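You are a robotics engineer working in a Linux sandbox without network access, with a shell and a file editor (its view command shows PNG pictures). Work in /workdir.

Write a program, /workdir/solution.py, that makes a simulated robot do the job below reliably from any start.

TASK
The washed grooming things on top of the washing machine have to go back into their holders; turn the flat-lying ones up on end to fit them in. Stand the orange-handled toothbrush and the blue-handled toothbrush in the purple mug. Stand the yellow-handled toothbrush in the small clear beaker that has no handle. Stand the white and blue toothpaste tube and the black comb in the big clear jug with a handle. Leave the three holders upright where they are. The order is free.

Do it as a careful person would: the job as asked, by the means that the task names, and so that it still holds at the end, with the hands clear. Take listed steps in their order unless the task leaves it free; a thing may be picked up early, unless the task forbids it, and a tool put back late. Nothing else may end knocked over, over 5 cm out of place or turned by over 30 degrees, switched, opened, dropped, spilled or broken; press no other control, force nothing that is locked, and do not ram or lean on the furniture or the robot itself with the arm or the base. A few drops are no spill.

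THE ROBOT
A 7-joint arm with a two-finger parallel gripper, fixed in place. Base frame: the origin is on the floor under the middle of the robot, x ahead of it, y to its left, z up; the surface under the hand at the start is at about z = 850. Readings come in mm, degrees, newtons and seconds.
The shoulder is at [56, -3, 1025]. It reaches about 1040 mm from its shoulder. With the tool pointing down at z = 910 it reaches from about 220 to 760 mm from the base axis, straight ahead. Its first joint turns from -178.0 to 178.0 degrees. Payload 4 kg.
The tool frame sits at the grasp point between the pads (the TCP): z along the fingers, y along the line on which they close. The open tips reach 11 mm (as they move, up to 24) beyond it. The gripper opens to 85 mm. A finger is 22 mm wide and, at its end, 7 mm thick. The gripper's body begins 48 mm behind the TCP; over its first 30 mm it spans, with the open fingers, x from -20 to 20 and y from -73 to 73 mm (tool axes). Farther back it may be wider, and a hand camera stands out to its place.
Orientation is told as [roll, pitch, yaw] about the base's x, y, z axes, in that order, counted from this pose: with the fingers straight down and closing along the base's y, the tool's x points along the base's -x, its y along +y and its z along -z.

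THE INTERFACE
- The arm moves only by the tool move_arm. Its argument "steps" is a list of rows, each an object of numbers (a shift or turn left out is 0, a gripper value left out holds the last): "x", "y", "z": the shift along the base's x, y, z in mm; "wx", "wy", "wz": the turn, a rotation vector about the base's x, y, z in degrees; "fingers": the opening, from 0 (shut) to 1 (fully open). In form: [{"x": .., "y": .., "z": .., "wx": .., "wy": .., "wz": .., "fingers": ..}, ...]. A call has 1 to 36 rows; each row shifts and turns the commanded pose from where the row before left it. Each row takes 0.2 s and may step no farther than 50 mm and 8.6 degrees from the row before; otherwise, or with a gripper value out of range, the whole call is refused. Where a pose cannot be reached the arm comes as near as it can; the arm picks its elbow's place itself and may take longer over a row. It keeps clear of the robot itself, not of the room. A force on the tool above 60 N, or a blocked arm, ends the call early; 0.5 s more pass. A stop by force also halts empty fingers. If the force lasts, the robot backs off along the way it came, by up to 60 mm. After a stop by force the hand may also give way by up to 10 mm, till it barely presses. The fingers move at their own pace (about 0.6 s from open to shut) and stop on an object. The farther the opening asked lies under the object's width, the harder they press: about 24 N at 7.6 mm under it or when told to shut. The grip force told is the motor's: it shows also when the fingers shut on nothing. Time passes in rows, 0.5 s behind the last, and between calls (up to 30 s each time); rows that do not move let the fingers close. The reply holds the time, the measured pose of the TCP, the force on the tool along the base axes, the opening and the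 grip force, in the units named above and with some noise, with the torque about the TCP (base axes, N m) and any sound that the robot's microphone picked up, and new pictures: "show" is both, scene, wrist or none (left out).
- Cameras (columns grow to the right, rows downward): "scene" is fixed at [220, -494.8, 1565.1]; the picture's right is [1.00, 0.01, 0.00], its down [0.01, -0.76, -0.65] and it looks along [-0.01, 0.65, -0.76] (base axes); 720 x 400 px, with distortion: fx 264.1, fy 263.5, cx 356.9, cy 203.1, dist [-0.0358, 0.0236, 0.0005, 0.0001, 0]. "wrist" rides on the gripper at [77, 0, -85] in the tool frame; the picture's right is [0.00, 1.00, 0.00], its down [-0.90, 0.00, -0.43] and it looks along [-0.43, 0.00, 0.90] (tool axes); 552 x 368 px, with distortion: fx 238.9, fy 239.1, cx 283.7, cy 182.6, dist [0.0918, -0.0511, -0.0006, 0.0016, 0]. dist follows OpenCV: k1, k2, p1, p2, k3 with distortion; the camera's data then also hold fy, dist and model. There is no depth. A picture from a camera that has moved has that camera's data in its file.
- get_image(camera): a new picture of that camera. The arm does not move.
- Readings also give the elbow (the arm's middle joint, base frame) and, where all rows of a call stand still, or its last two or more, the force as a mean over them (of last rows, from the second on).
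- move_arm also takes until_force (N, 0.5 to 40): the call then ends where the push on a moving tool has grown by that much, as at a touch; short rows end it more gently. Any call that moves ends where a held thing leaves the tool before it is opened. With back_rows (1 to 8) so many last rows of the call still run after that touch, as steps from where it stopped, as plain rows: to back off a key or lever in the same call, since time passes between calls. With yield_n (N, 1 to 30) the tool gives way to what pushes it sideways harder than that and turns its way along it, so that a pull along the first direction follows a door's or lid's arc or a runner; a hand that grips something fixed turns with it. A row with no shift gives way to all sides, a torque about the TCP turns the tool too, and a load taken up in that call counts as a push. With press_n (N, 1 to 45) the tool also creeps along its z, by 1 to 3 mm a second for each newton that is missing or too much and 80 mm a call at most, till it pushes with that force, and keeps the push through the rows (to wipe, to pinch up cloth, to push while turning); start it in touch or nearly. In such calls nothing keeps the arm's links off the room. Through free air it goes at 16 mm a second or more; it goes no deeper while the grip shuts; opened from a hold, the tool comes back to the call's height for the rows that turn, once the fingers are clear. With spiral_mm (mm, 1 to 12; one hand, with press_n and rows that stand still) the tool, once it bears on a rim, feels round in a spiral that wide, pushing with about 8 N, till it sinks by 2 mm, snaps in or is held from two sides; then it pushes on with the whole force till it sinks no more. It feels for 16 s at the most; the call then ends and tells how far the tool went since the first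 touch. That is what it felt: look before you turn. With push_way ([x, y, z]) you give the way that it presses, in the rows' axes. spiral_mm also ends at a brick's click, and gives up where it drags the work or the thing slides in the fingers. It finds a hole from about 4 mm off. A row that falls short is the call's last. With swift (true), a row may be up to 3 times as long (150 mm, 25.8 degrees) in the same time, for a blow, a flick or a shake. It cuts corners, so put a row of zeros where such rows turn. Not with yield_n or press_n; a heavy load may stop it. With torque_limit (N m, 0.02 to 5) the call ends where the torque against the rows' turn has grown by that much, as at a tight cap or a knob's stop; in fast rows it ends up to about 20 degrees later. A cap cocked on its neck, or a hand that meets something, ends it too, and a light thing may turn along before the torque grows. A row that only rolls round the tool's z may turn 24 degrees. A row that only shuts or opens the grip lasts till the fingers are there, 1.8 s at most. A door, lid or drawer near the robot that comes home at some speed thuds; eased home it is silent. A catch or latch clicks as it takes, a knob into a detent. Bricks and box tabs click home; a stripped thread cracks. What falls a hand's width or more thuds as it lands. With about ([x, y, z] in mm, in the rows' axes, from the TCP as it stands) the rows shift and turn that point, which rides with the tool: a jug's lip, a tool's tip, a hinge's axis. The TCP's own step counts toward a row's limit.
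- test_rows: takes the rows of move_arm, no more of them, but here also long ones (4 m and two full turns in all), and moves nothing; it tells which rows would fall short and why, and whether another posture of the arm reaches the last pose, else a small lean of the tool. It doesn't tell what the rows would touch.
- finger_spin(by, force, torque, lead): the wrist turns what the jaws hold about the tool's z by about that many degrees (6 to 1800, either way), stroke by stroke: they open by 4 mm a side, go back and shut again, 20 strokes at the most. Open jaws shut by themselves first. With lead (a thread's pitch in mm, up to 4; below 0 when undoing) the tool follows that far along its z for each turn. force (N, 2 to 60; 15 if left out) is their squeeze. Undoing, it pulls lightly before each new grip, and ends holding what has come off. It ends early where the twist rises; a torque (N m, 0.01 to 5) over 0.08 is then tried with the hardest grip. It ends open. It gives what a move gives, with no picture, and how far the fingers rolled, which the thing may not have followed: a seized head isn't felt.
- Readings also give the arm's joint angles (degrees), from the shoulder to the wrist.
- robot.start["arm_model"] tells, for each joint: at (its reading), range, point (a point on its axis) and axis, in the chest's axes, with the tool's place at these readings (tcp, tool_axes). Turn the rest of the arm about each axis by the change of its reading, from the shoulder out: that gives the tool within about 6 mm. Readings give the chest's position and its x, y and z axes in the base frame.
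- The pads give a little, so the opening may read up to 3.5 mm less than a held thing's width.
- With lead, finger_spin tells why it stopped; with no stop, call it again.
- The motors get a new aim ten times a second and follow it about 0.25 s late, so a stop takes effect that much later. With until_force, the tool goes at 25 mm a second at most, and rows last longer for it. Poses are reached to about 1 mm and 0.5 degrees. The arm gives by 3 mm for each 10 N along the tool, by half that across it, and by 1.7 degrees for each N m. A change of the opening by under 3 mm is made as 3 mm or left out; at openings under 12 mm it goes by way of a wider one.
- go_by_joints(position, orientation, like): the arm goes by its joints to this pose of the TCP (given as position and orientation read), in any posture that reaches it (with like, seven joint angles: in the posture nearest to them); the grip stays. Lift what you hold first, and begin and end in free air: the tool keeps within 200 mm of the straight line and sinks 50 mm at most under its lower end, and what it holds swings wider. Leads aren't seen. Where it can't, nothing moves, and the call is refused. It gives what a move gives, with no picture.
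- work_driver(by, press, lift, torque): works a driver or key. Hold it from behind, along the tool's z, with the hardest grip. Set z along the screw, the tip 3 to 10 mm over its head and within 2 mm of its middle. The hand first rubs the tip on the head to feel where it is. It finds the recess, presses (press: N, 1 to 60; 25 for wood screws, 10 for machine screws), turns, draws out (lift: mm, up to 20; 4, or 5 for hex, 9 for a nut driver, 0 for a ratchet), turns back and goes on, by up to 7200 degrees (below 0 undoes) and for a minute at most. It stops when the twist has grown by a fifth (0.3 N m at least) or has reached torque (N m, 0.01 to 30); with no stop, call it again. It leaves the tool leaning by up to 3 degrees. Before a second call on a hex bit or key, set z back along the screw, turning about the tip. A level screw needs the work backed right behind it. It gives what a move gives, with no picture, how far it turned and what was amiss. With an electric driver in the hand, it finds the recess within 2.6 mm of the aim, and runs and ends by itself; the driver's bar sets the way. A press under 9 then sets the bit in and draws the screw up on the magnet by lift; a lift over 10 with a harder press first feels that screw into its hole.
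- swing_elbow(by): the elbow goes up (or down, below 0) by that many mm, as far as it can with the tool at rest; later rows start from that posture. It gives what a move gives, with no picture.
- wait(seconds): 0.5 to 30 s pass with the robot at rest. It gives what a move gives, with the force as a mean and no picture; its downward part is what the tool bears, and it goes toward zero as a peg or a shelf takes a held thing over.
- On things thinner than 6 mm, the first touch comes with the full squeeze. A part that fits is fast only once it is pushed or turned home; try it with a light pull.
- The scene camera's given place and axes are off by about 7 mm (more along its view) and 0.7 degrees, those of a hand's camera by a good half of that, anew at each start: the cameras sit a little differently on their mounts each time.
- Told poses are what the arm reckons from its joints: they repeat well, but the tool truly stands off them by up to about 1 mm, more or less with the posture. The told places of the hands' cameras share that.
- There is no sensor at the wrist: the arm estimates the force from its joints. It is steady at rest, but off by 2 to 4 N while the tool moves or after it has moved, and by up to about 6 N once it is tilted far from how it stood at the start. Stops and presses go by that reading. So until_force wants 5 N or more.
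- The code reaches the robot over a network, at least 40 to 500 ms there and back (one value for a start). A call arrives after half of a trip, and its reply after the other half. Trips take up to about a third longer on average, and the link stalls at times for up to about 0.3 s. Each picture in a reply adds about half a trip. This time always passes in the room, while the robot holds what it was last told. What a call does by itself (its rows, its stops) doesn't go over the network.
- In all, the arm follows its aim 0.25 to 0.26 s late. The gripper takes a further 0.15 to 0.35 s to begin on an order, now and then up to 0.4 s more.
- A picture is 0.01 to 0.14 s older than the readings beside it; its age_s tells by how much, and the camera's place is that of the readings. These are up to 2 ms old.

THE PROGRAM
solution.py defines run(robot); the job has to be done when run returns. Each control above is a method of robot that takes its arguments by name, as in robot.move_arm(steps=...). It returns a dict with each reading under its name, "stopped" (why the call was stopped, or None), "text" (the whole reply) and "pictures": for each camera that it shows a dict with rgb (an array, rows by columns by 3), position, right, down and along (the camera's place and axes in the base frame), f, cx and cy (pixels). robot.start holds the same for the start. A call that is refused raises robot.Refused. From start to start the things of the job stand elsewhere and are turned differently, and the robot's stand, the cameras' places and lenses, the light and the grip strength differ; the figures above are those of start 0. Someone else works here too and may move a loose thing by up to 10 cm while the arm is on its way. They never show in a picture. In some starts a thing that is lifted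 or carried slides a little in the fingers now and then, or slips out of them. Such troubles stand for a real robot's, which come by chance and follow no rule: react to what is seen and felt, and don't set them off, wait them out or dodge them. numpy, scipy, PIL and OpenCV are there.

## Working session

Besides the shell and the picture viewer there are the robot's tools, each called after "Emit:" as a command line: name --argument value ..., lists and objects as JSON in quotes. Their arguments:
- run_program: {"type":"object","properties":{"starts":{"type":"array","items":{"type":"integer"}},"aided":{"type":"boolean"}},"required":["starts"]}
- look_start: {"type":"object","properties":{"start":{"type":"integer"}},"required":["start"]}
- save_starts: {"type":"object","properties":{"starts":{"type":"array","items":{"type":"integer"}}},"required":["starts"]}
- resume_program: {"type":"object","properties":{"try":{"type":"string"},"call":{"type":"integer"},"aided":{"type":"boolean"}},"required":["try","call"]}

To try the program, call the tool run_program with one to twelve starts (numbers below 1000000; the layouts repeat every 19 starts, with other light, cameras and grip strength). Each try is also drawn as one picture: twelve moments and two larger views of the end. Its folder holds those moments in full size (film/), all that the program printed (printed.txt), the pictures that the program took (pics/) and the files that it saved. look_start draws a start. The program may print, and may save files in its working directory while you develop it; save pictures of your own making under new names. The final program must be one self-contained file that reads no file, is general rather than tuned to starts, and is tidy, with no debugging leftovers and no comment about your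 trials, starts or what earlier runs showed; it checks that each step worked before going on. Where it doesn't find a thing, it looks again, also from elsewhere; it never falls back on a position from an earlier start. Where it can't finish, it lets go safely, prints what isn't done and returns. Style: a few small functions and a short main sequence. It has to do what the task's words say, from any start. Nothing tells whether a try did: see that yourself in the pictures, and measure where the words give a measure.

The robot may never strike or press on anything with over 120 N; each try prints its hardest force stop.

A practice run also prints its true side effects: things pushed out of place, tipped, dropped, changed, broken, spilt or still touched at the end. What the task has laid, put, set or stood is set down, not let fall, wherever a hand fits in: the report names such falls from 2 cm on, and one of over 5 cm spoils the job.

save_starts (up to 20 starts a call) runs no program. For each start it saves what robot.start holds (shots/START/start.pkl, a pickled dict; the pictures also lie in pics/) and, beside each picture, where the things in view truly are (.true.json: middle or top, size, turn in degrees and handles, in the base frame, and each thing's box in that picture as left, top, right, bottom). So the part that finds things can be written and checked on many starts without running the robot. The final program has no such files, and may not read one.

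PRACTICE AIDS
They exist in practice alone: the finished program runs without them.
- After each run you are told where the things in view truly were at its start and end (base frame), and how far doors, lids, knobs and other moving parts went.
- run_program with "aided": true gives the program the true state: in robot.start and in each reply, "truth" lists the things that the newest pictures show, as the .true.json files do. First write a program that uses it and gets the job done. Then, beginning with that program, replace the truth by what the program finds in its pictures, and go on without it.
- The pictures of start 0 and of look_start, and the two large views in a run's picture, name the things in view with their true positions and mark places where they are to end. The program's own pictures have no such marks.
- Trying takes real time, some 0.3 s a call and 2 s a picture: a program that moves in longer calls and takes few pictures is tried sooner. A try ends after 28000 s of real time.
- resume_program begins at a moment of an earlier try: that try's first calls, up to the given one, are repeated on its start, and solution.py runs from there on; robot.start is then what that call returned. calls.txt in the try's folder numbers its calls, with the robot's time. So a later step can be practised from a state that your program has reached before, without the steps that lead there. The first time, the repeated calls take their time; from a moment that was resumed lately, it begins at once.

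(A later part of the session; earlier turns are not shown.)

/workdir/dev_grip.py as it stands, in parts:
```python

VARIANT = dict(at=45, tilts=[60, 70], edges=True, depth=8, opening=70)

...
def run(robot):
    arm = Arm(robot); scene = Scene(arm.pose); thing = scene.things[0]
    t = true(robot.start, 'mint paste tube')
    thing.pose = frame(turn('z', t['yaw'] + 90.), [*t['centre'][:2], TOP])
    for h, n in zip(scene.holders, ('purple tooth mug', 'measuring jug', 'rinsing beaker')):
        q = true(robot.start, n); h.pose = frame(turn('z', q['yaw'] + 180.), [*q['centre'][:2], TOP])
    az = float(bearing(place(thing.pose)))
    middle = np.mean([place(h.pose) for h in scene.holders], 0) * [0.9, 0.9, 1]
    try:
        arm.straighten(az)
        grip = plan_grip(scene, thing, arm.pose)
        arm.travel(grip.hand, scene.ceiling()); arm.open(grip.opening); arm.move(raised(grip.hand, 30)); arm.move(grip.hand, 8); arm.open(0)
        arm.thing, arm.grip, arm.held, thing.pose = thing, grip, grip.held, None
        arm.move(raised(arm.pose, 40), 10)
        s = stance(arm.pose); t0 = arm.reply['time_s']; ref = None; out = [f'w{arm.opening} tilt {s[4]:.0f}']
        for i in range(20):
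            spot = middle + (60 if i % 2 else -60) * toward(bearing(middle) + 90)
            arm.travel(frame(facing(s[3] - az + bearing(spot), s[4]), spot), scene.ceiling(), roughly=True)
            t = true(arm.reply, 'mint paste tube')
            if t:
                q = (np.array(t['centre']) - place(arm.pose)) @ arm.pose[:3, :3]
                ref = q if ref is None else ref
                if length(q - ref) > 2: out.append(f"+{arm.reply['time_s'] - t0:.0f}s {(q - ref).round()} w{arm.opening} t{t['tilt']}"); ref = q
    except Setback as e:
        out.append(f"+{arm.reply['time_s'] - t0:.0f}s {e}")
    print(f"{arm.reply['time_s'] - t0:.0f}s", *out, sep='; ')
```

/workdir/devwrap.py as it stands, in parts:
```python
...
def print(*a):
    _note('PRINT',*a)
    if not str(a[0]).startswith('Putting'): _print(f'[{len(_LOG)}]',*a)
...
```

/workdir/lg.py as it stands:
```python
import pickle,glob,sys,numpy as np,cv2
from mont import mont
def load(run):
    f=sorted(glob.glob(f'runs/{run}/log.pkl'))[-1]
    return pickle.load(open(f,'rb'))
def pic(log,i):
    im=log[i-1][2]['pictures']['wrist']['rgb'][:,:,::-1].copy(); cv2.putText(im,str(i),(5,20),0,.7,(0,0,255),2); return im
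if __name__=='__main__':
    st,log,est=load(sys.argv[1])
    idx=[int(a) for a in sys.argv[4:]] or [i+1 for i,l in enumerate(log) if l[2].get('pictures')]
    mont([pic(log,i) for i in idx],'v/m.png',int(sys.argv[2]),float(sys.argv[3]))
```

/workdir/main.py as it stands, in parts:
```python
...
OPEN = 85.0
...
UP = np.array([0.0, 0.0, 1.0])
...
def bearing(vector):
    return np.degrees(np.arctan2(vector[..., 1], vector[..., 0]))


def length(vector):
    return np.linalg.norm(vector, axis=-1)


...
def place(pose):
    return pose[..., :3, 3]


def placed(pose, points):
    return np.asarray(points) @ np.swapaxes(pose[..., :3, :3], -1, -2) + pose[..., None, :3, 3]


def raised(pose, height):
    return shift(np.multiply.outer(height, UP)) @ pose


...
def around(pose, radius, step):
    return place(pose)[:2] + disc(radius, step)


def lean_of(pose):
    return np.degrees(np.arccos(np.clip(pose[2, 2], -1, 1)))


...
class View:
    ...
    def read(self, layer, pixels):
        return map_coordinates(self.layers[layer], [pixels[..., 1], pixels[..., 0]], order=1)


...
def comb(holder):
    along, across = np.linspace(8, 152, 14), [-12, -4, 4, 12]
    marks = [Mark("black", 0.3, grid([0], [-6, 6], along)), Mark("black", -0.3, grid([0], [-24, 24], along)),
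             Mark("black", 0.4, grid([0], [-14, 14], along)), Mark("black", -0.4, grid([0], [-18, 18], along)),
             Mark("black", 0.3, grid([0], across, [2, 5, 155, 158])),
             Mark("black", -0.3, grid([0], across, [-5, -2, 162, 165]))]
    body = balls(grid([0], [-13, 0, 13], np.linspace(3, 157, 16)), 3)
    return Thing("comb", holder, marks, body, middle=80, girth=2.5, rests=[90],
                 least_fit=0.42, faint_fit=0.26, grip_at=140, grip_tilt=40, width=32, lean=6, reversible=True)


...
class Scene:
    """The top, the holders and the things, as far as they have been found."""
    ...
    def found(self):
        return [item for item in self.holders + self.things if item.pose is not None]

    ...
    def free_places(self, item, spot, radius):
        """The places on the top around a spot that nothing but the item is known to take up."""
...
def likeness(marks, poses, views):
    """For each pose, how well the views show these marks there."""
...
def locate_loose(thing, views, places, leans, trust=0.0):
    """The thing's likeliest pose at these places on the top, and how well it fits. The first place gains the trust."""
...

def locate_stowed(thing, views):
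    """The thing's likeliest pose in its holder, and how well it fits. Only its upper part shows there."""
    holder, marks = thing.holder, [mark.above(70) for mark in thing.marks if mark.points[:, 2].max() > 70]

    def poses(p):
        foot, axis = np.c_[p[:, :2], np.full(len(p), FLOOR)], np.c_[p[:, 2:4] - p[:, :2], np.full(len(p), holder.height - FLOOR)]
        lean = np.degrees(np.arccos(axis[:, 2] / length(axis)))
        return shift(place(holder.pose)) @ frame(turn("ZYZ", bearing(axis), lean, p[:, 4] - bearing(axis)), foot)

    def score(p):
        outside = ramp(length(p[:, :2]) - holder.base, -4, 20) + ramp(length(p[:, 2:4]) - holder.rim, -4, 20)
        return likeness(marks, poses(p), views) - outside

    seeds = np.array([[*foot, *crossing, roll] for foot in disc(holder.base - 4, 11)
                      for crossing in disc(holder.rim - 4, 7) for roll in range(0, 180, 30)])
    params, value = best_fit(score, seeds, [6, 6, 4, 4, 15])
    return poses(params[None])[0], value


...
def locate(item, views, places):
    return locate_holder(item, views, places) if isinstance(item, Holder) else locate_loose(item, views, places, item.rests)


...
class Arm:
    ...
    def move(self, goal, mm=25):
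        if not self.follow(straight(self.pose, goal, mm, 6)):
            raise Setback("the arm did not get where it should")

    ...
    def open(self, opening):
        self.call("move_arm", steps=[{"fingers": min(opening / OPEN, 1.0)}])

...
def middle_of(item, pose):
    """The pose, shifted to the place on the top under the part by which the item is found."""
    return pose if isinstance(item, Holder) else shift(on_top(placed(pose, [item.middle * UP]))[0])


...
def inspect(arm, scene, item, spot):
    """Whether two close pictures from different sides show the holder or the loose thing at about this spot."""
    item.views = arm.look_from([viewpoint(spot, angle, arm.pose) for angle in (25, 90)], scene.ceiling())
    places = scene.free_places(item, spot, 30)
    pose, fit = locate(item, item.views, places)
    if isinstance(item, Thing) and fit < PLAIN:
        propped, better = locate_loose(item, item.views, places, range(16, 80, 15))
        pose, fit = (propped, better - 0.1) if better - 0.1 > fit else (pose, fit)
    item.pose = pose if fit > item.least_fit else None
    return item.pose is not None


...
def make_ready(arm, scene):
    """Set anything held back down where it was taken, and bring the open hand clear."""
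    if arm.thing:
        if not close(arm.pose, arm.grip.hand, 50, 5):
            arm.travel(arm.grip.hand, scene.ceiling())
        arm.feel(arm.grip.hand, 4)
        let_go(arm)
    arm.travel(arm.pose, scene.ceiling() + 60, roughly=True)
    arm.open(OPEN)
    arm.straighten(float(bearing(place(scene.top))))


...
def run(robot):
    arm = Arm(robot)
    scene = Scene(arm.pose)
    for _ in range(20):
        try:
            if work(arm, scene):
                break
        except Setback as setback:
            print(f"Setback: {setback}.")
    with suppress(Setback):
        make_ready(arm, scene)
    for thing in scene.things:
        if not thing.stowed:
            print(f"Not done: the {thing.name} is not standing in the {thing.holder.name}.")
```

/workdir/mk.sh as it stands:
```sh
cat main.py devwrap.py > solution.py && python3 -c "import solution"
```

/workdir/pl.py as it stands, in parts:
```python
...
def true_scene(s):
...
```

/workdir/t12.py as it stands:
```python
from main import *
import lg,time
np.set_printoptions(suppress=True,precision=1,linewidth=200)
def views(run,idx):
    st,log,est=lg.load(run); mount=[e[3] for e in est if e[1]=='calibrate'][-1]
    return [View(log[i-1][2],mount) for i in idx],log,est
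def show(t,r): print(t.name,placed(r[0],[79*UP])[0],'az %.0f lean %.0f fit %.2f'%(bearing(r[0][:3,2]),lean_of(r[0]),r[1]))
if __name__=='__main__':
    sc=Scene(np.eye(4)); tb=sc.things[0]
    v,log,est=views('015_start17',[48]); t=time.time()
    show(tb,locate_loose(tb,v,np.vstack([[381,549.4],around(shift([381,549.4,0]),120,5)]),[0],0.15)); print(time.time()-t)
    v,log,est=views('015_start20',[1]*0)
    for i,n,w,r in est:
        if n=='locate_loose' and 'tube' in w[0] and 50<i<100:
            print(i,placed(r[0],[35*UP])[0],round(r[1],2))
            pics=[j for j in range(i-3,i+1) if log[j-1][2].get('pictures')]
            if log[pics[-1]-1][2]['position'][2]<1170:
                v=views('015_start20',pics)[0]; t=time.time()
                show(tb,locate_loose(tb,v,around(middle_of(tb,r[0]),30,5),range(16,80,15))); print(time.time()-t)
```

```bash
cd /workdir && cat > t13.py <<'EOF'
from t12 import *
sc=Scene(np.eye(4)); tb=sc.things[0]
def trial(run,name,lo,hi,th):
    v,log,est=views(run,[]); seen=set()
    for i,n,w,r in est:
        if n=='locate_loose' and name in w[0] and lo<i<hi and i not in seen:
            seen.add(i)
            pics=[j for j in range(i-3,i+1) if log[j-1][2].get('pictures')]
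            m=middle_of(th,r[0])
            if len(pics)==2 and all(length(place(m)[:2]-log[j-1][2]['position'][:2])<230 for j in pics):
                v=views(run,pics)[0]; q=locate_loose(th,v,around(m,30,5),range(16,80,15))
                print(run[4:],i,'plain %.2f'%r[1],placed(q[0],[79*UP])[0],'lean %.0f fit %.2f'%(lean_of(q[0]),q[1]),[round(float(likeness(th.marks,q[0][None],[x])[0]),2) for x in v],flush=True)
trial('015_start20','tube',78,100,tb)
trial('015_start20','tube',230,330,tb)
trial('015_start16','comb',72,130,sc.things[1])
EOF
python3 t13.py
```

```text
start20 81 plain 0.26 [629.8 277.7 892.8] lean 71 fit 0.57 [0.47, 0.54]
start20 85 plain 0.14 [624.9 294.6 877. ] lean 83 fit 0.22 [0.2, 0.19]
start20 89 plain 0.18 [539.  181.1 888. ] lean 75 fit 0.29 [0.09, 0.41]
start20 93 plain 0.24 [492.6 227.7 930.6] lean 19 fit 0.34 [0.25, 0.35]
start20 244 plain 0.26 [630.3 276.9 893.2] lean 71 fit 0.57 [0.47, 0.54]
start20 248 plain 0.14 [623.9 295.  877.9] lean 83 fit 0.23 [0.2, 0.2]
start20 252 plain 0.15 [575.2 471.  925.8] lean 34 fit 0.37 [0.06, 0.36]
start20 287 plain 0.26 [630.6 277.  891.8] lean 72 fit 0.58 [0.48, 0.54]
start20 291 plain 0.16 [585.7 501.9 902.8] lean 62 fit 0.30 [0.49, 0.06]
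start20 295 plain 0.14 [589.6 320.7 914.6] lean 50 fit 0.24 [0.1, 0.32]
start20 299 plain 0.15 [584.9 532.1 920.3] lean 43 fit 0.30 [0.33, 0.0]
start16 75 plain 0.36 [642.2 202.3 851.9] lean 90 fit 0.37 [0.32, 0.34]
start16 79 plain 0.30 [594.1 197.  901.7] lean 51 fit 0.33 [0.37, 0.23]
start16 83 plain 0.12 [633.7 478.  904. ] lean 49 fit 0.26 [0.21, 0.25]
start16 116 plain 0.36 [642.2 202.5 852.3] lean 90 fit 0.36 [0.31, 0.33]
start16 120 plain 0.30 [592.2 198.4 901.7] lean 51 fit 0.34 [0.38, 0.23]
start16 124 plain 0.13 [515.8 613.4 909. ] lean 44 fit 0.21 [0.17, 0.21]
start16 128 plain 0.15 [424.2 572.  908.7] lean 44 fit 0.37 [0.55, 0.12]
```

```bash
cd /workdir && python3 - <<'EOF'
s=open('main.py').read()
a='''        propped, better = locate_loose(item, item.views, places, range(16, 80, 15))
        pose, fit = (propped, better - 0.1) if better - 0.1 > fit else (pose, fit)
'''
b='''        pose, fit = max((pose, fit), locate_propped(item, item.views, places), key=lambda found: found[1])
'''
assert a in s; s=s.replace(a,b)
a='''def locate_stowed('''
b='''def locate_propped(thing, views, places):
    """The thing's likeliest pose when it leans on something, and how well that fits the worst view."""
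    pose, _ = locate_loose(thing, views, places, range(16, 80, 15))
    return pose, min(likeness(thing.marks, pose, [view]) for view in views)


def locate_stowed('''
s=s.replace(a,b)
open('main.py','w').write(s)
EOF
cat > t14.py <<'EOF'
"""false fits of loose things once all is stowed"""
from t12 import *
import sys
for run in sys.argv[1:]:
    v,log,est=views(run,[])
    sc=Scene([e[3][0] for e in est if e[1]=='locate_top'][-1])
    for h in sc.holders: h.pose=[e[3][0] for e in est if e[1]=='locate_holder' and e[2][0]==h.name and e[3][1]>h.least_fit][-1]
    pics=[i+1 for i,l in enumerate(log) if l[2].get('pictures')][-12:]
    v=views(run,pics)[0]; out=[]
    for th in sc.things[:2]:
        pl=sc.free_places(th,sc.top,400)
        out.append(th.name[:4]+' '+' '.join('%.2f'%locate(th,x,pl)[1] for x in (v[:6],v[6:8],v[8:10],v[10:])))
    print(run,*out,flush=True)
EOF
python3 t14.py 014_start10 014_start11 014_start12 014_start14 014_start15 015_start18 015_start19 015_start21 015_start22
```

```text
014_start10 toot 0.17 0.20 0.17 0.18 comb 0.34 0.34 0.24 0.31
014_start11 toot 0.18 0.15 0.12 0.23 comb 0.22 0.26 0.29 0.28
014_start12 toot 0.11 0.15 0.16 0.24 comb 0.20 0.24 0.26 0.37
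014_start14 toot 0.18 0.18 0.09 0.15 comb 0.26 0.30 0.35 0.30
014_start15 toot 0.16 0.18 0.07 0.27 comb 0.17 0.19 0.33 0.31
015_start18 toot 0.09 0.12 0.10 0.10 comb 0.26 0.41 0.37 0.30
015_start19 toot 0.13 0.16 0.06 0.14 comb 0.22 0.19 0.24 0.22
015_start21 toot 0.20 0.17 0.09 0.49 comb 0.32 0.28 0.28 0.30
015_start22 toot 0.17 0.17 0.18 0.25 comb 0.38 0.28 0.32 0.28
```

```bash
cd /workdir && cat > t14.py <<'EOF'
"""false fits of loose things once all is stowed"""
from t12 import *
import sys,pl as PL,t6
for run in sys.argv[1:]:
    v,log,est=views(run,[])
    sc=Scene([e[3][0] for e in est if e[1]=='locate_top'][-1])
    s=int(run.split('start')[1])%19; tr=PL.true_scene(s).top
    for h in sc.holders: h.pose=[e[3][0] for e in est if e[1]=='locate_holder' and e[2][0]==h.name and e[3][1]>h.least_fit][-1]
    pics=[i+1 for i,l in enumerate(log) if l[2].get('pictures')][-12:]
    v=views(run,pics)[0]; out=[]
    for th in sc.things[1:2]:
        pl=sc.free_places(th,sc.top,400)
        for x in (v[:6],v[6:8],v[8:10],v[10:]):
            q=locate(th,x,pl); p=np.linalg.inv(sc.top)@middle_of(th,q[0])
            out.append('%.2f/%.2f@%d,%d'%(q[1],min(likeness(th.marks,q[0],[y]) for y in x),*place(p)[:2]))
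    d=np.linalg.inv(tr)@sc.top
    print(run[4:],'top err',place(d)[:2].round(),'%.1f'%bearing(d[:3,0]),*out,flush=True)
EOF
python3 t14.py 014_start10 014_start11 014_start12 014_start14 014_start15 015_start18 015_start19 015_start21 015_start22
```

```text
start10 top err [-2.  7.] -0.6 0.34/0.00@127,312 0.34/0.02@214,-282 0.24/0.03@223,-198 0.31/0.00@264,-301
start11 top err [-5.  6.] -1.3 0.22/0.00@276,-246 0.26/0.00@-281,100 0.29/0.00@-273,-36 0.28/0.00@-9,-35
start12 top err [-3.  4.] -1.7 0.20/0.00@-165,309 0.24/0.00@-278,33 0.26/0.00@-265,20 0.37/0.00@209,-303
start14 top err [5. 1.] 0.1 0.26/0.07@-140,-306 0.30/0.25@-106,-304 0.35/0.00@197,-4 0.30/0.26@-177,-301
start15 top err [-0.  8.] -2.3 0.17/-0.00@123,-8 0.19/0.12@200,172 0.33/0.00@-276,-10 0.31/0.21@136,12
start18 top err [-11.  -0.] -0.6 0.26/0.00@77,-306 0.41/0.00@-268,74 0.37/0.00@-268,28 0.30/0.25@31,-303
start19 top err [-2. 10.] -2.4 0.22/0.00@-176,301 0.19/0.17@132,-303 0.24/0.00@22,20 0.22/0.13@121,-25
start21 top err [-1. -6.] -0.8 0.32/0.14@-100,-303 0.28/0.25@39,-300 0.28/0.23@32,-302 0.30/0.21@170,-57
start22 top err [-6. 13.] -1.1 0.38/0.00@124,313 0.28/0.00@-271,101 0.32/0.00@-269,27 0.28/0.00@249,-191
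```

```bash
cd /workdir && sed -i 's/least_fit=0.42, faint_fit=0.26/least_fit=0.33, faint_fit=0.26/' main.py && cat > dev_drop.py <<'EOF'


# ---- practice only: let go in mid-carry, to rehearse the recovery
_left = {'toothpaste tube': 3}
_rng = None
_call = Arm.call
def _drop_call(self, control, **k):
    global _rng
    if _rng is None: _rng = np.random.default_rng(int(self.robot.start['pictures']['wrist']['rgb'].sum()) % 100000)
    n = len(k.get('steps', []))
    if self.thing and not self.grip.makeshift and _left.get(self.thing.name, 0) and n >= 8 and 'until_force' not in k:
        _left[self.thing.name] -= 1
        at = int(_rng.integers(n // 3, n - 2))
        rows = [dict(r) for r in k['steps'][:at + 4]]
        rows[at]['fingers'] = min((self.opening + 14) / OPEN, 1)
        self.reply = self.robot.move_arm(steps=rows)
        self.reply = self.robot.wait(seconds=2)
        return _call(self, 'move_arm', steps=[{'fingers': 0.0}])
    return _call(self, control, **k)
Arm.call = _drop_call
EOF
cat main.py dev_drop.py devwrap.py > solution.py; python3 -c "import solution"
```

```text
(no output)
```

Emit:
resume_program --try "runs/015_start20" --call 52 --aided true

```text
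start 20: the program ran to its end; ended at 131 s after 0 calls; force stops 0; side effects: none; picture: runs/017_start20/film.png
truly, at the start (base frame, mm): toothbrush middle [489.0, 106.0, 856.0], turned 68.0 degrees; purple tooth mug middle [580.0, 502.0, 894.0], turned -138.0 degrees; toothbrush middle [558.0, 164.0, 856.0], turned 68.0 degrees; mint paste tube middle [477.0, 692.0, 929.0], turned 123.0 degrees; measuring jug middle [692.0, 275.0, 913.0], turned 27.0 degrees; comb middle [368.0, 476.0, 852.0], turned 54.0 degrees; toothbrush middle [356.0, 295.0, 856.0], turned 68.0 degrees; rinsing beaker middle [265.0, 494.0, 893.0], turned -139.0 degrees; mouthwash bottle cap middle [636.0, -99.0, 1051.0], turned -45.0 degrees; mouthwash bottle middle [636.0, -99.0, 974.0], turned -45.0 degrees; cold cream jar lid middle [721.0, -28.0, 939.0], turned -35.0 degrees; cold cream jar middle [721.0, -28.0, 916.0], turned -35.0 degrees
truly, at the end (base frame, mm): toothbrush middle [489.0, 106.0, 856.0], turned 68.0 degrees; purple tooth mug middle [580.0, 502.0, 894.0], turned -138.0 degrees; toothbrush middle [558.0, 164.0, 856.0], turned 68.0 degrees; mint paste tube middle [631.0, 280.0, 891.0], turned -155.0 degrees; measuring jug middle [698.0, 268.0, 913.0], turned 46.0 degrees; comb middle [368.0, 476.0, 852.0], turned 54.0 degrees; toothbrush middle [356.0, 295.0, 856.0], turned 68.0 degrees; rinsing beaker middle [265.0, 494.0, 893.0], turned -139.0 degrees; washer tap lever middle [835.0, 524.0, 1010.0], turned to 90.0 degrees (shut 0.0, open 90.0); hair wax jar lid middle [509.0, 580.0, 883.0], turned -45.0 degrees; hair wax jar middle [509.0, 580.0, 867.0], turned -45.0 degrees; cold cream jar lid middle [721.0, -28.0, 939.0], turned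 -35.0 degrees; mouthwash bottle cap middle [636.0, -99.0, 1051.0], turned -45.0 degrees; cold cream jar middle [721.0, -28.0, 916.0], turned -35.0 degrees; washing machine plug middle [974.0, 465.0, 1200.0], turned -45.0 degrees; mouthwash bottle middle [636.0, -99.0, 974.0], turned -45.0 degrees
truly, parts that move: washing machine soap drawer slides from 0 (shut) to 160 (open) mm: 0 at the start, 0 to 0 on the way, 0 at the end; washing machine programme dial turns from 0 (shut) to 300 (open) degrees: 0 at the start, 0 to 0 on the way, 0 at the end; washer tap lever turns from 0 (shut) to 90 (open) degrees: 90 at the start, 90 to 90 on the way, 90 at the end; ultrasonic cleaner lid turns from 0 (shut) to 100 (open) degrees: -0 at the start, -0 to -0 on the way, -0 at the end
[0] ^^^^^^^^^^^^^^^^^^^^^^^^^^^^^^^^^^^^^^^^^^^^^^^^^^^^^^^^^^^^
  File "solution.py", line 727, in follow
    self.call("move_arm", steps=[dict(zip(("x", "y", "z", "wx", "wy", "wz"), row)) for row in rows], **options)
    ~~~~~~~~~^^^^^^^^^^^^^^^^^^^^^^^^^^^^^^^^^^^^^^^^^^^^^^^^^^^^^^^^^^^^^^^^^^^^^^^^^^^^^^^^^^^^^^^^^^^^^^^^^^
  File "solution.py", line 1050, in _drop_call
    if _rng is None: _rng = np.random.default_rng(int(self.robot.start['pictures']['wrist']['rgb'].sum()) % 100000)
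                                                      ~~~~~~~~~~~~~~~~~~~~~~~~~~~~^^^^^^^^^
KeyError: 'wrist'
```

```bash
cd /workdir && sed -i "s/np.random.default_rng(int(self.robot.start.*$/np.random.default_rng()/" dev_drop.py && sh mk.sh
```

```text
(no output)
```

Emit:
resume_program --try "runs/015_start20" --call 52 --aided true

```text
start 20: the program ran to its end; ended at 908 s after 309 calls; force stops 0; side effects: jug was pushed out of place; picture: runs/018_start20/film.png
truly, at the start (base frame, mm): toothbrush middle [489.0, 106.0, 856.0], turned 68.0 degrees; purple tooth mug middle [580.0, 502.0, 894.0], turned -138.0 degrees; toothbrush middle [558.0, 164.0, 856.0], turned 68.0 degrees; mint paste tube middle [477.0, 692.0, 929.0], turned 123.0 degrees; measuring jug middle [692.0, 275.0, 913.0], turned 27.0 degrees; comb middle [368.0, 476.0, 852.0], turned 54.0 degrees; toothbrush middle [356.0, 295.0, 856.0], turned 68.0 degrees; rinsing beaker middle [265.0, 494.0, 893.0], turned -139.0 degrees; mouthwash bottle cap middle [636.0, -99.0, 1051.0], turned -45.0 degrees; mouthwash bottle middle [636.0, -99.0, 974.0], turned -45.0 degrees; cold cream jar lid middle [721.0, -28.0, 939.0], turned -35.0 degrees; cold cream jar middle [721.0, -28.0, 916.0], turned -35.0 degrees
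truly, at the end (base frame, mm): toothbrush middle [587.0, 516.0, 947.0], turned 92.0 degrees; purple tooth mug middle [581.0, 490.0, 894.0], turned -142.0 degrees; toothbrush middle [581.0, 458.0, 939.0], turned 2.0 degrees; mint paste tube middle [693.0, 292.0, 933.0], turned 110.0 degrees; measuring jug middle [701.0, 281.0, 913.0], turned 82.0 degrees; comb middle [702.0, 322.0, 934.0], turned 83.0 degrees; toothbrush middle [290.0, 499.0, 939.0], turned 23.0 degrees; rinsing beaker middle [265.0, 495.0, 893.0], turned -139.0 degrees
truly, parts that move: washer tap lever turns from 0 (shut) to 90 (open) degrees: 90 at the start, 90 to 90 on the way, 90 at the end; washing machine soap drawer slides from 0 (shut) to 160 (open) mm: 0 at the start, 0 to 0 on the way, 0 at the end; washing machine programme dial turns from 0 (shut) to 300 (open) degrees: 0 at the start, 0 to 0 on the way, 0 at the end; ultrasonic cleaner lid turns from 0 (shut) to 100 (open) degrees: -0 at the start, -0 to -0 on the way, -0 at the end; ultrasonic cleaner start button slides from 0 (shut) to 3 (open) mm: -0 at the start, -0 to -0 on the way, -0 at the end; washing machine start button slides from 0 (shut) to 3 (open) mm: -0 at the start, -0 to -0 on the way, -0 at the end; washing machine power button slides from 0 (shut) to 3 (open) mm: -0 at the start, -0 to -0 on the way, -0 at the end; hand soap bottle pump slides from 0 (shut) to 13 (open) mm: -0 at the start, -0 to -0 on the way, -0 at the end
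[53] Setback: it had to be laid aside for a better grip.
[98] Setback: it slipped out of the fingers.
```

```bash
cd /workdir && python3 tr.py 018_start20 33 150 est | grep -v "holder\|handle\|loose [boyc]" | cut -c1-170 | head -60; python3 tr.py 018_start20 150 400 est | grep "mug \[\|jug \[\|setting\|stopped" | cut -c1-170
```

```text
33 loose tube <[613.7 320.9 850. ] z-az 0 lean 0 x-az 55> 0.22 
37 loose tube <[600.4 299. 850. ] z-az 0 lean 0 x-az -116> 0.26 
37 loose tube <[576.4 329.5 867. ] z-az -44 lean 71 x-az 61> 0.58 
37 PRINT Putting the tube in the jug.
37 plan_grip tube hand [603.9 302.8 885.8 -44.2 -0. ] held [38.3 -0. 18.8] open 64 
41 loose tube <[578.2 330.2 867.2] z-az -45 lean 73 x-az 59> 0.67 
41 plan_grip tube hand [605.4 303.4 884.7 -44.6 -0. ] held [38.2 -0. 17.6] open 64 
43 loose tube <[577.5 332.2 867.5] z-az -44 lean 76 x-az 57> 0.73 
43 plan_grip tube hand [604.7 305.8 882.8 -44.1 -0. ] held [37.8 0. 15.3] open 64 
47     TRUE tube [595, 316, 901] y-156 t71
48     TRUE tube [473, 384, 1021] y-105 t90
49     TRUE tube [472, 383, 916] y-106 t90
50 mv 13 t 264.8 [438.7 393. 876. -14.9 19.2] F [1.6, 1.5, 0.1] w 29.7 stopped in row 13 as was asked; the commanded pose now lies on the row's line, as far along as the 
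50     TRUE tube [473, 383, 872] y-105 t90
51 wait 0 t 265.9 [438.7 393. 876. -14.9 19.1] F [1.5, 1.5, -0.1] w 29.7 
52     TRUE tube [473, 377, 863] y-105 t93
53 PRINT Setback: it had to be laid aside for a better grip.
53     TRUE tube [473, 375, 862] y-104 t95
80 loose tube <[399.4 391.8 867.9] z-az -14 lean 95 x-az 166> 0.66 
80 PRINT Putting the tube in the jug.
80 plan_grip tube hand [516.8 361.9 874.9 -14.3 10. ] held [118.1 0. 27.9] open 64 
84 loose tube <[399.8 395.8 867.9] z-az -15 lean 95 x-az 165> 0.75 
84 plan_grip tube hand [516.8 364.4 874.9 -15. 10. ] held [118.1 0. 27.9] open 64 
86 loose tube <[400.4 397.3 867.9] z-az -16 lean 95 x-az 164> 0.84 
86 plan_grip tube hand [517. 364.5 874.9 -15.7 10. ] held [118.1 -0. 27.9] open 64 
89 mv 13 t 350.4 [517. 365.5 869.5 -15.3 10. ] F [1.1, 0.9, -0.1] w 64.5 stopped in row 13 as was asked; the commanded pose now lies on the row's line, as far along as th
90 wait 0 t 351.4 [517.1 365.5 869.5 -15.3 10. ] F [0.9, 0.8, -0.1] w 64.5 
93     TRUE tube [473, 375, 901] y-103 t95
94 held tube <[118.5 -2.8 27.9] z-az 179 lean 95 x-az 179> 0.72 
94 plan_setting tube [ 3.4 -4.6 338.2 1.4] 
95     TRUE tube [562, 259, 1081] y-127 t60
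97 mv 12 t 363.8 [ 704.4 284. 1120.8 -21.7 -83.7] F [-3.5, 0.3, -1.8] w 28.8 stopped in row 12: the held thing left the tool; the commanded pose is now the measured one 
97     TRUE tube [683, 276, 935] y117 t18; jug [701, 274, 915] y73 t9
98 wait 0 t 364.9 [ 704.4 283.7 1121.3 -21.8 -83.6] F [-3.3, -0.5, -2.1] w 0.0 
98 PRINT Setback: it slipped out of the fingers.
98     TRUE tube [694, 294, 933] y113 t2; jug [701, 281, 913] y82 t0
99     TRUE tube [695, 290, 933] y113 t2
100     TRUE tube [693, 292, 933] y113 t0
125 loose tube <[489.5 218.4 850. ] z-az 0 lean 0 x-az -120> 0.12 
129 loose tube <[460.4 245.1 867.9] z-az -44 lean 95 x-az 136> 0.25 
129 loose tube <[527.1 190. 861.1] z-az 175 lean 38 x-az -158> 0.31 
129 loose tube <[617.1 124.9 867.9] z-az -136 lean 95 x-az 44> 0.08 
133 loose tube <[597.3 95.6 867.9] z-az 120 lean 95 x-az -60> 0.21 
133 loose tube <[599. 101.8 867.8] z-az 134 lean 82 x-az -146> 0.24 
133 loose tube <[768.1 282.3 850. ] z-az 0 lean 0 x-az 114> 0.08 
137 loose tube <[796.5 284.5 867.9] z-az 118 lean 95 x-az -62> 0.14 
137 loose tube <[785.5 336.5 864.5] z-az -144 lean 54 x-az -29> 0.20 
137 loose tube <[524.7 47.1 850. ] z-az 0 lean 0 x-az 69> 0.07 
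141 loose tube <[508.2 21.7 867.9] z-az 49 lean 95 x-az -131> 0.11 
141 loose tube <[546.9 38.6 863.7] z-az 160 lean 50 x-az -102> 0.15 
141 stowed tube <[697.7 291.9 854. ] z-az -168 lean 2 x-az 24> 0.25 
141 PRINT Putting the comb in the jug.
141 plan_grip comb hand [ 329.9 423.8 876.8 -126.7 30. ] held [111. -0. 92.2] open 54 
145 plan_grip comb hand [ 331.2 425. 876.8 -126. 30. ] held [111. 0. 92.2] open 54 
147 plan_grip comb hand [ 330.7 423.6 876.8 -126.4 30. ] held [111. 0. 92.2] open 54 
150 mv 13 t 557.3 [ 330.9 423.9 872.9 -126.4 30.1] F [0.5, -0.1, 0.7] w 54.0 stopped in row 13 as was asked; the commanded pose now lies on the row's line, as far along a
150 mv 13 t 557.3 [ 330.9 423.9 872.9 -126.4 30.1] F [0.5, -0.1, 0.7] w 54.0 stopped in row 13 as was asked; the commanded pose now lies on the row's line, as far along a
155 plan_setting comb [-5.1 21. 84. 0. ] 
181 mv 12 t 631.3 [582.5 142.5 875.8 -46.9 20.1] F [1.3, 0.3, 0.2] w 32.4 stopped in row 11 as was asked; the commanded pose now lies on the row's line, as far along as t
186 plan_setting blue [9.2 0.5 1.1 5.8] 
211 mv 12 t 689.2 [517.4 83.8 875.9 -44.2 29.8] F [0.7, 2.3, -0.1] w 31.5 stopped in row 11 as was asked; the commanded pose now lies on the row's line, as far along as t
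216 plan_setting orange [-0.9 9.2 89.1 5.8] 
224     TRUE br [583, 519, 954] y89 t5; mug [581, 490, 894] y-142 t0; br [581, 458, 939] y2 t26
258 mv 13 t 799.6 [383.9 270. 875.8 -46.5 30.5] F [1.3, 1.1, 0.3] w 32.4 stopped in row 11 as was asked; the commanded pose now lies on the row's line, as far along as th
263 plan_setting yellow [-6. -2.8 18. 12.3] 
```

```bash
cd /workdir && python3 - <<'EOF'
s=open('dev_grip.py').read()
s=s.replace("VARIANT = dict(at=45, tilts=[60, 70], edges=True, depth=8, opening=70)","VARIANT = dict(at=149, tilts=[0], edges=False, depth=24, opening=24)")
s=s.replace("arm.move(grip.hand, 8); arm.open(0)\n","""prof = []
        for dz in (-16, -8, -4, 4):
            arm.move(raised(grip.hand, dz), 8); arm.open(0); prof.append((VARIANT['at'] + dz, arm.opening)); arm.open(24)
        print(prof)
        arm.move(grip.hand, 8); arm.open(0)
""")
s=s.replace("""print(f"{arm.reply['time_s'] - t0:.0f}s", *out, sep='; ')""","""print(f"{arm.reply['time_s'] - t0:.0f}s", '; '.join(out))""")
s=s.replace("range(20)","range(30)").replace("(60 if i % 2 else -60)","(90 if i % 2 else -90)")
open('dev_grip.py','w').write(s)
EOF
cat main.py dev_grip.py devwrap.py > solution.py; python3 -c "import solution"
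```

```text
(no output)
```

Emit:
run_program --starts '[16,20,23]' --aided true

```text
start 16: the program ran to its end; ended at 56 s after 32 calls; force stops 0; side effects: none; picture: runs/019_start16/film.png
truly, at the start (base frame, mm): toothbrush middle [418.0, 106.0, 856.0], turned 68.0 degrees; purple tooth mug middle [573.0, 501.0, 894.0], turned -130.0 degrees; toothbrush middle [487.0, 164.0, 856.0], turned 68.0 degrees; mint paste tube middle [195.0, 549.0, 929.0], turned -127.0 degrees; measuring jug middle [622.0, 348.0, 913.0], turned 1.0 degrees; comb middle [480.0, 278.0, 852.0], turned 157.0 degrees; toothbrush middle [286.0, 295.0, 856.0], turned 68.0 degrees; rinsing beaker middle [94.0, 459.0, 893.0], turned 58.0 degrees; mouthwash bottle cap middle [566.0, -99.0, 1051.0], turned -45.0 degrees; washing machine programme dial middle [186.0, 201.0, 760.0], turned to 0.0 degrees (shut 0.0, open 300.0); hair wax jar lid middle [438.0, 580.0, 883.0], turned -45.0 degrees
truly, at the end (base frame, mm): toothbrush middle [418.0, 106.0, 856.0], turned 68.0 degrees; purple tooth mug middle [573.0, 501.0, 894.0], turned -130.0 degrees; toothbrush middle [487.0, 164.0, 856.0], turned 68.0 degrees; mint paste tube middle [387.0, 433.0, 918.0], turned -157.0 degrees; measuring jug middle [622.0, 348.0, 913.0], turned 1.0 degrees; comb middle [480.0, 278.0, 852.0], turned 157.0 degrees; toothbrush middle [286.0, 295.0, 856.0], turned 68.0 degrees; rinsing beaker middle [94.0, 459.0, 893.0], turned 58.0 degrees; hair wax jar lid middle [438.0, 580.0, 883.0], turned -45.0 degrees; hair wax jar middle [438.0, 580.0, 867.0], turned -45.0 degrees; washer tap lever middle [764.0, 524.0, 1010.0], turned to 90.0 degrees (shut 0.0, open 90.0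)
truly, parts that move: washing machine programme dial turns from 0 (shut) to 300 (open) degrees: 0 at the start, 0 to 0 on the way, 0 at the end; washing machine soap drawer slides from 0 (shut) to 160 (open) mm: 0 at the start, 0 to 0 on the way, 0 at the end; hand soap bottle pump slides from 0 (shut) to 13 (open) mm: -0 at the start, -0 to -0 on the way, -0 at the end; washer tap lever turns from 0 (shut) to 90 (open) degrees: 90 at the start, 90 to 90 on the way, 90 at the end
[16] [(133, 7.2), (141, 5.2), (145, 4.0), (153, 2.3)]
[32] 30s w3.2 tilt 0; +30s it slipped out of the fingers

start 20: the program ran to its end; ended at 33 s after 6 calls; force stops 0; side effects: none; picture: runs/019_start20/film.png
truly, at the start (base frame, mm): toothbrush middle [489.0, 106.0, 856.0], turned 68.0 degrees; purple tooth mug middle [580.0, 502.0, 894.0], turned -138.0 degrees; toothbrush middle [558.0, 164.0, 856.0], turned 68.0 degrees; mint paste tube middle [477.0, 692.0, 929.0], turned 123.0 degrees; measuring jug middle [692.0, 275.0, 913.0], turned 27.0 degrees; comb middle [368.0, 476.0, 852.0], turned 54.0 degrees; toothbrush middle [356.0, 295.0, 856.0], turned 68.0 degrees; rinsing beaker middle [265.0, 494.0, 893.0], turned -139.0 degrees; mouthwash bottle cap middle [636.0, -99.0, 1051.0], turned -45.0 degrees; mouthwash bottle middle [636.0, -99.0, 974.0], turned -45.0 degrees; cold cream jar lid middle [721.0, -28.0, 939.0], turned -35.0 degrees; cold cream jar middle [721.0, -28.0, 916.0], turned -35.0 degrees
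truly, at the end (base frame, mm): purple tooth mug middle [580.0, 502.0, 894.0], turned -138.0 degrees; mint paste tube middle [477.0, 692.0, 929.0], turned 123.0 degrees; comb middle [368.0, 476.0, 852.0], turned 54.0 degrees; toothbrush middle [356.0, 295.0, 856.0], turned 68.0 degrees; rinsing beaker middle [265.0, 494.0, 893.0], turned -139.0 degrees; hair wax jar lid middle [509.0, 580.0, 883.0], turned -45.0 degrees; hair wax jar middle [509.0, 580.0, 867.0], turned -45.0 degrees; hand soap bottle pump middle [474.0, 879.0, 963.0], slid to -0.0 (shut 0.0, open 13.0); hand soap bottle middle [480.0, 880.0, 868.0], turned -85.0 degrees; washer tap lever middle [835.0, 524.0, 1010.0], turned to 90.0 degrees (shut 0.0, open 90.0)
truly, parts that move: washing machine soap drawer slides from 0 (shut) to 160 (open) mm: 0 at the start, 0 to 0 on the way, 0 at the end; washer tap lever turns from 0 (shut) to 90 (open) degrees: 90 at the start, 90 to 90 on the way, 90 at the end; hand soap bottle pump slides from 0 (shut) to 13 (open) mm: -0 at the start, -0 to -0 on the way, -0 at the end
[6]               ~~~~~~~~^^^^^^^^^^^^^^^^^^^^^^^
  File "solution.py", line 735, in move
    raise Setback("the arm did not get where it should")
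<run_path>.Setback: the arm did not get where it should

During handling of the above exception, another exception occurred:

Traceback (most recent call last):
  File "solution.py", line 1126, in run
    try: _run(_Proxy(robot))
         ~~~~^^^^^^^^^^^^^^^
  File "solution.py", line 1084, in run
    out.append(f"+{arm.reply['time_s'] - t0:.0f}s {e}")
    ^^^
UnboundLocalError: cannot access local variable 'out' where it is not associated with a value

start 23: the program ran to its end; ended at 49 s after 24 calls; force stops 0; side effects: none; picture: runs/019_start23/film.png
truly, at the start (base frame, mm): toothbrush middle [524.0, 71.0, 856.0], turned 68.0 degrees; purple tooth mug middle [488.0, 616.0, 894.0], turned 173.0 degrees; toothbrush middle [593.0, 129.0, 856.0], turned 68.0 degrees; mint paste tube middle [366.0, 533.0, 929.0], turned 160.0 degrees; measuring jug middle [663.0, 346.0, 913.0], turned -132.0 degrees; comb middle [456.0, 305.0, 852.0], turned 135.0 degrees; toothbrush middle [392.0, 260.0, 856.0], turned 68.0 degrees; rinsing beaker middle [218.0, 405.0, 893.0], turned 114.0 degrees; mouthwash bottle cap middle [672.0, -134.0, 1051.0], turned -45.0 degrees; mouthwash bottle middle [672.0, -134.0, 974.0], turned -45.0 degrees; washing machine programme dial middle [292.0, 166.0, 760.0], turned to 0.0 degrees (shut 0.0, open 300.0); cold cream jar lid middle [757.0, -63.0, 939.0], turned -35.0 degrees
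truly, at the end (base frame, mm): toothbrush middle [524.0, 71.0, 856.0], turned 68.0 degrees; purple tooth mug middle [488.0, 616.0, 894.0], turned 173.0 degrees; toothbrush middle [593.0, 129.0, 856.0], turned 68.0 degrees; mint paste tube middle [553.0, 485.0, 871.0], turned 124.0 degrees; measuring jug middle [663.0, 346.0, 913.0], turned -132.0 degrees; comb middle [456.0, 305.0, 852.0], turned 135.0 degrees; toothbrush middle [392.0, 260.0, 856.0], turned 68.0 degrees; rinsing beaker middle [218.0, 405.0, 893.0], turned 114.0 degrees; hair wax jar lid middle [543.0, 546.0, 883.0], turned -44.0 degrees; hair wax jar middle [543.0, 546.0, 867.0], turned -44.0 degrees
truly, parts that move: washing machine programme dial turns from 0 (shut) to 300 (open) degrees: 0 at the start, 0 to 0 on the way, 0 at the end; hand soap bottle pump slides from 0 (shut) to 13 (open) mm: -0 at the start, -0 to -0 on the way, -0 at the end; washing machine soap drawer slides from 0 (shut) to 160 (open) mm: 0 at the start, 0 to 0 on the way, 0 at the end
[16] [(133, 7.2), (141, 5.2), (145, 4.4), (153, 2.4)]
[24] 15s w2.8 tilt -0; +12s [1. 1. 5.] w1.6 t1; +15s it slipped out of the fingers
```

```bash
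cd /workdir && python3 - <<'EOF'
s=open('dev_grip.py').read()
s=s.replace("VARIANT = dict(at=149, tilts=[0], edges=False, depth=24, opening=24)","VARIANT = dict(at=128, tilts=[-45, -55], edges=False, depth=12, opening=50)")
i=s.index("prof = []"); j=s.index("arm.move(grip.hand, 8); arm.open(0)\n")
s=s[:i]+s[j:]
s=s.replace("    try:\n        arm.straighten","    out = []; t0 = 0\n    try:\n        arm.straighten")
open('dev_grip.py','w').write(s)
EOF
cat main.py dev_grip.py devwrap.py > solution.py; python3 -c "import solution"
```

```text
(no output)
```

Emit:
run_program --starts '[16,20,23,6]' --aided true

```text
start 16: the program ran to its end; ended at 16 s after 8 calls; force stops 0; side effects: none; picture: runs/020_start16/film.png
truly, at the start (base frame, mm): toothbrush middle [418.0, 106.0, 856.0], turned 68.0 degrees; purple tooth mug middle [573.0, 501.0, 894.0], turned -130.0 degrees; toothbrush middle [487.0, 164.0, 856.0], turned 68.0 degrees; mint paste tube middle [195.0, 549.0, 929.0], turned -127.0 degrees; measuring jug middle [622.0, 348.0, 913.0], turned 1.0 degrees; comb middle [480.0, 278.0, 852.0], turned 157.0 degrees; toothbrush middle [286.0, 295.0, 856.0], turned 68.0 degrees; rinsing beaker middle [94.0, 459.0, 893.0], turned 58.0 degrees; mouthwash bottle cap middle [566.0, -99.0, 1051.0], turned -45.0 degrees; washing machine programme dial middle [186.0, 201.0, 760.0], turned to 0.0 degrees (shut 0.0, open 300.0); hair wax jar lid middle [438.0, 580.0, 883.0], turned -45.0 degrees
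truly, at the end (base frame, mm): toothbrush middle [414.0, 101.0, 856.0], turned 69.0 degrees; purple tooth mug middle [573.0, 501.0, 894.0], turned -130.0 degrees; toothbrush middle [523.0, 96.0, 856.0], turned 83.0 degrees; mint paste tube middle [461.0, 235.0, 868.0], turned -17.0 degrees; measuring jug middle [622.0, 348.0, 913.0], turned 1.0 degrees; comb middle [480.0, 277.0, 852.0], turned 157.0 degrees; toothbrush middle [286.0, 295.0, 856.0], turned 68.0 degrees; rinsing beaker middle [94.0, 459.0, 893.0], turned 58.0 degrees; hair wax jar lid middle [438.0, 580.0, 883.0], turned -45.0 degrees; hair wax jar middle [438.0, 580.0, 867.0], turned -45.0 degrees; washer tap lever middle [764.0, 524.0, 1010.0], turned to 90.0 degrees (shut 0.0, open 90.0)
truly, parts that move: washing machine programme dial turns from 0 (shut) to 300 (open) degrees: 0 at the start, 0 to 0 on the way, 0 at the end; washing machine soap drawer slides from 0 (shut) to 160 (open) mm: 0 at the start, 0 to 0 on the way, 0 at the end; hand soap bottle pump slides from 0 (shut) to 13 (open) mm: -0 at the start, -0 to -0 on the way, -0 at the end; washer tap lever turns from 0 (shut) to 90 (open) degrees: 90 at the start, 90 to 90 on the way, 90 at the end
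[8] 4s w12.7 tilt -45; +4s it slipped out of the fingers

start 20: the program ran to its end; ended at 34 s after 6 calls; force stops 0; side effects: none; picture: runs/020_start20/film.png
truly, at the start (base frame, mm): toothbrush middle [489.0, 106.0, 856.0], turned 68.0 degrees; purple tooth mug middle [580.0, 502.0, 894.0], turned -138.0 degrees; toothbrush middle [558.0, 164.0, 856.0], turned 68.0 degrees; mint paste tube middle [477.0, 692.0, 929.0], turned 123.0 degrees; measuring jug middle [692.0, 275.0, 913.0], turned 27.0 degrees; comb middle [368.0, 476.0, 852.0], turned 54.0 degrees; toothbrush middle [356.0, 295.0, 856.0], turned 68.0 degrees; rinsing beaker middle [265.0, 494.0, 893.0], turned -139.0 degrees; mouthwash bottle cap middle [636.0, -99.0, 1051.0], turned -45.0 degrees; mouthwash bottle middle [636.0, -99.0, 974.0], turned -45.0 degrees; cold cream jar lid middle [721.0, -28.0, 939.0], turned -35.0 degrees; cold cream jar middle [721.0, -28.0, 916.0], turned -35.0 degrees
truly, at the end (base frame, mm): toothbrush middle [489.0, 106.0, 856.0], turned 68.0 degrees; purple tooth mug middle [580.0, 502.0, 894.0], turned -138.0 degrees; toothbrush middle [558.0, 164.0, 856.0], turned 68.0 degrees; mint paste tube middle [477.0, 692.0, 929.0], turned 123.0 degrees; measuring jug middle [692.0, 275.0, 913.0], turned 27.0 degrees; comb middle [368.0, 476.0, 852.0], turned 54.0 degrees; toothbrush middle [356.0, 295.0, 856.0], turned 68.0 degrees; rinsing beaker middle [265.0, 494.0, 893.0], turned -139.0 degrees; hair wax jar lid middle [509.0, 580.0, 883.0], turned -45.0 degrees; hair wax jar middle [509.0, 580.0, 867.0], turned -45.0 degrees; hand soap bottle pump middle [474.0, 879.0, 963.0], slid to -0.0 (shut 0.0, open 13.0); hand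 soap bottle middle [480.0, 880.0, 868.0], turned -85.0 degrees; vitamin jar middle [486.0, 874.0, 1259.0], turned -50.0 degrees; sponge middle [357.0, 923.0, 833.0]; washer tap lever middle [835.0, 524.0, 1010.0], turned to 90.0 degrees (shut 0.0, open 90.0); basin tap lever middle [269.0, 1038.0, 964.0], turned to -0.0 degrees (shut 0.0, open 28.0)
truly, parts that move: washing machine soap drawer slides from 0 (shut) to 160 (open) mm: 0 at the start, 0 to 0 on the way, 0 at the end; washer tap lever turns from 0 (shut) to 90 (open) degrees: 90 at the start, 90 to 90 on the way, 90 at the end; hand soap bottle pump slides from 0 (shut) to 13 (open) mm: -0 at the start, -0 to -0 on the way, -0 at the end; basin tap lever turns from 0 (shut) to 28 (open) degrees: -0 at the start, -0 to -0 on the way, -0 at the end
[6] 34s +34s the arm did not get where it should

start 23: the program ran to its end; ended at 95 s after 37 calls; force stops 0; side effects: mint paste is still touched; picture: runs/020_start23/film.png
truly, at the start (base frame, mm): toothbrush middle [524.0, 71.0, 856.0], turned 68.0 degrees; purple tooth mug middle [488.0, 616.0, 894.0], turned 173.0 degrees; toothbrush middle [593.0, 129.0, 856.0], turned 68.0 degrees; mint paste tube middle [366.0, 533.0, 929.0], turned 160.0 degrees; measuring jug middle [663.0, 346.0, 913.0], turned -132.0 degrees; comb middle [456.0, 305.0, 852.0], turned 135.0 degrees; toothbrush middle [392.0, 260.0, 856.0], turned 68.0 degrees; rinsing beaker middle [218.0, 405.0, 893.0], turned 114.0 degrees; mouthwash bottle cap middle [672.0, -134.0, 1051.0], turned -45.0 degrees; mouthwash bottle middle [672.0, -134.0, 974.0], turned -45.0 degrees; washing machine programme dial middle [292.0, 166.0, 760.0], turned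 to 0.0 degrees (shut 0.0, open 300.0); cold cream jar lid middle [757.0, -63.0, 939.0], turned -35.0 degrees
truly, at the end (base frame, mm): toothbrush middle [524.0, 71.0, 856.0], turned 68.0 degrees; purple tooth mug middle [488.0, 616.0, 894.0], turned 173.0 degrees; toothbrush middle [593.0, 129.0, 856.0], turned 68.0 degrees; mint paste tube middle [357.0, 471.0, 1074.0], turned 158.0 degrees; measuring jug middle [663.0, 346.0, 913.0], turned -132.0 degrees; comb middle [456.0, 305.0, 852.0], turned 135.0 degrees; toothbrush middle [392.0, 260.0, 856.0], turned 68.0 degrees; hair wax jar lid middle [544.0, 545.0, 883.0], turned -45.0 degrees; hair wax jar middle [544.0, 545.0, 867.0], turned -45.0 degrees; vitamin jar middle [522.0, 839.0, 1259.0], turned -50.0 degrees; hand soap bottle pump middle [510.0, 844.0, 963.0], slid to -0.0 (shut 0.0, open 13.0); vitamin jar lid middle [522.0, 839.0, 1306.0], turned -50.0 degrees
truly, parts that move: washing machine programme dial turns from 0 (shut) to 300 (open) degrees: 0 at the start, 0 to 0 on the way, 0 at the end; hand soap bottle pump slides from 0 (shut) to 13 (open) mm: -0 at the start, -0 to -0 on the way, -0 at the end; washing machine soap drawer slides from 0 (shut) to 160 (open) mm: 0 at the start, 0 to 0 on the way, 0 at the end; washer tap lever turns from 0 (shut) to 90 (open) degrees: 90 at the start, 90 to 90 on the way, 90 at the end
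[37] 78s w12.4 tilt -55; +72s [4. 0. 3.] w11.6 t0

start 6: the program ran to its end; ended at 104 s after 38 calls; force stops 0; side effects: mint paste is still touched; picture: runs/020_start6/film.png
truly, at the start (base frame, mm): toothbrush middle [454.0, 71.0, 856.0], turned 67.0 degrees; purple tooth mug middle [560.0, 491.0, 894.0], turned -52.0 degrees; toothbrush middle [523.0, 128.0, 856.0], turned 67.0 degrees; mint paste tube middle [288.0, 533.0, 929.0], turned -61.0 degrees; measuring jug middle [744.0, 287.0, 913.0], turned -49.0 degrees; comb middle [396.0, 265.0, 852.0], turned 136.0 degrees; toothbrush middle [321.0, 260.0, 856.0], turned 67.0 degrees; rinsing beaker middle [339.0, 590.0, 893.0], turned 136.0 degrees; mouthwash bottle cap middle [601.0, -134.0, 1051.0], turned -45.0 degrees; mouthwash bottle middle [601.0, -134.0, 974.0], turned -45.0 degrees; cold cream jar lid middle [686.0, -64.0, 939.0], turned -35.0 degrees; cold cream jar middle [686.0, -64.0, 916.0], turned -35.0 degrees
truly, at the end (base frame, mm): toothbrush middle [454.0, 71.0, 856.0], turned 67.0 degrees; purple tooth mug middle [560.0, 491.0, 894.0], turned -52.0 degrees; toothbrush middle [523.0, 128.0, 856.0], turned 67.0 degrees; mint paste tube middle [432.0, 489.0, 1075.0], turned -75.0 degrees; measuring jug middle [744.0, 287.0, 913.0], turned -49.0 degrees; comb middle [396.0, 265.0, 852.0], turned 136.0 degrees; toothbrush middle [321.0, 260.0, 856.0], turned 67.0 degrees; rinsing beaker middle [339.0, 590.0, 893.0], turned 136.0 degrees; hair wax jar lid middle [474.0, 544.0, 883.0], turned -45.0 degrees; hair wax jar middle [474.0, 544.0, 867.0], turned -45.0 degrees; vitamin jar middle [451.0, 839.0, 1259.0], turned -50.0 degrees; washer tap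 lever middle [800.0, 488.0, 1010.0], turned to 90.0 degrees (shut 0.0, open 90.0); hand soap bottle pump middle [439.0, 844.0, 963.0], slid to -0.0 (shut 0.0, open 13.0)
truly, parts that move: washing machine soap drawer slides from 0 (shut) to 160 (open) mm: 0 at the start, 0 to 0 on the way, 0 at the end; washing machine programme dial turns from 0 (shut) to 300 (open) degrees: 0 at the start, 0 to 0 on the way, 0 at the end; washer tap lever turns from 0 (shut) to 90 (open) degrees: 90 at the start, 90 to 90 on the way, 90 at the end; hand soap bottle pump slides from 0 (shut) to 13 (open) mm: -0 at the start, -0 to -0 on the way, -0 at the end
[38] 69s w12.8 tilt -45; +38s [ 3. -0.  3.] w11.5 t1
```

```bash
cd /workdir && cp main.py main_v4.py && cat main.py dev_drop.py devwrap.py > solution.py; python3 -c "import solution"
```

```text
(no output)
```

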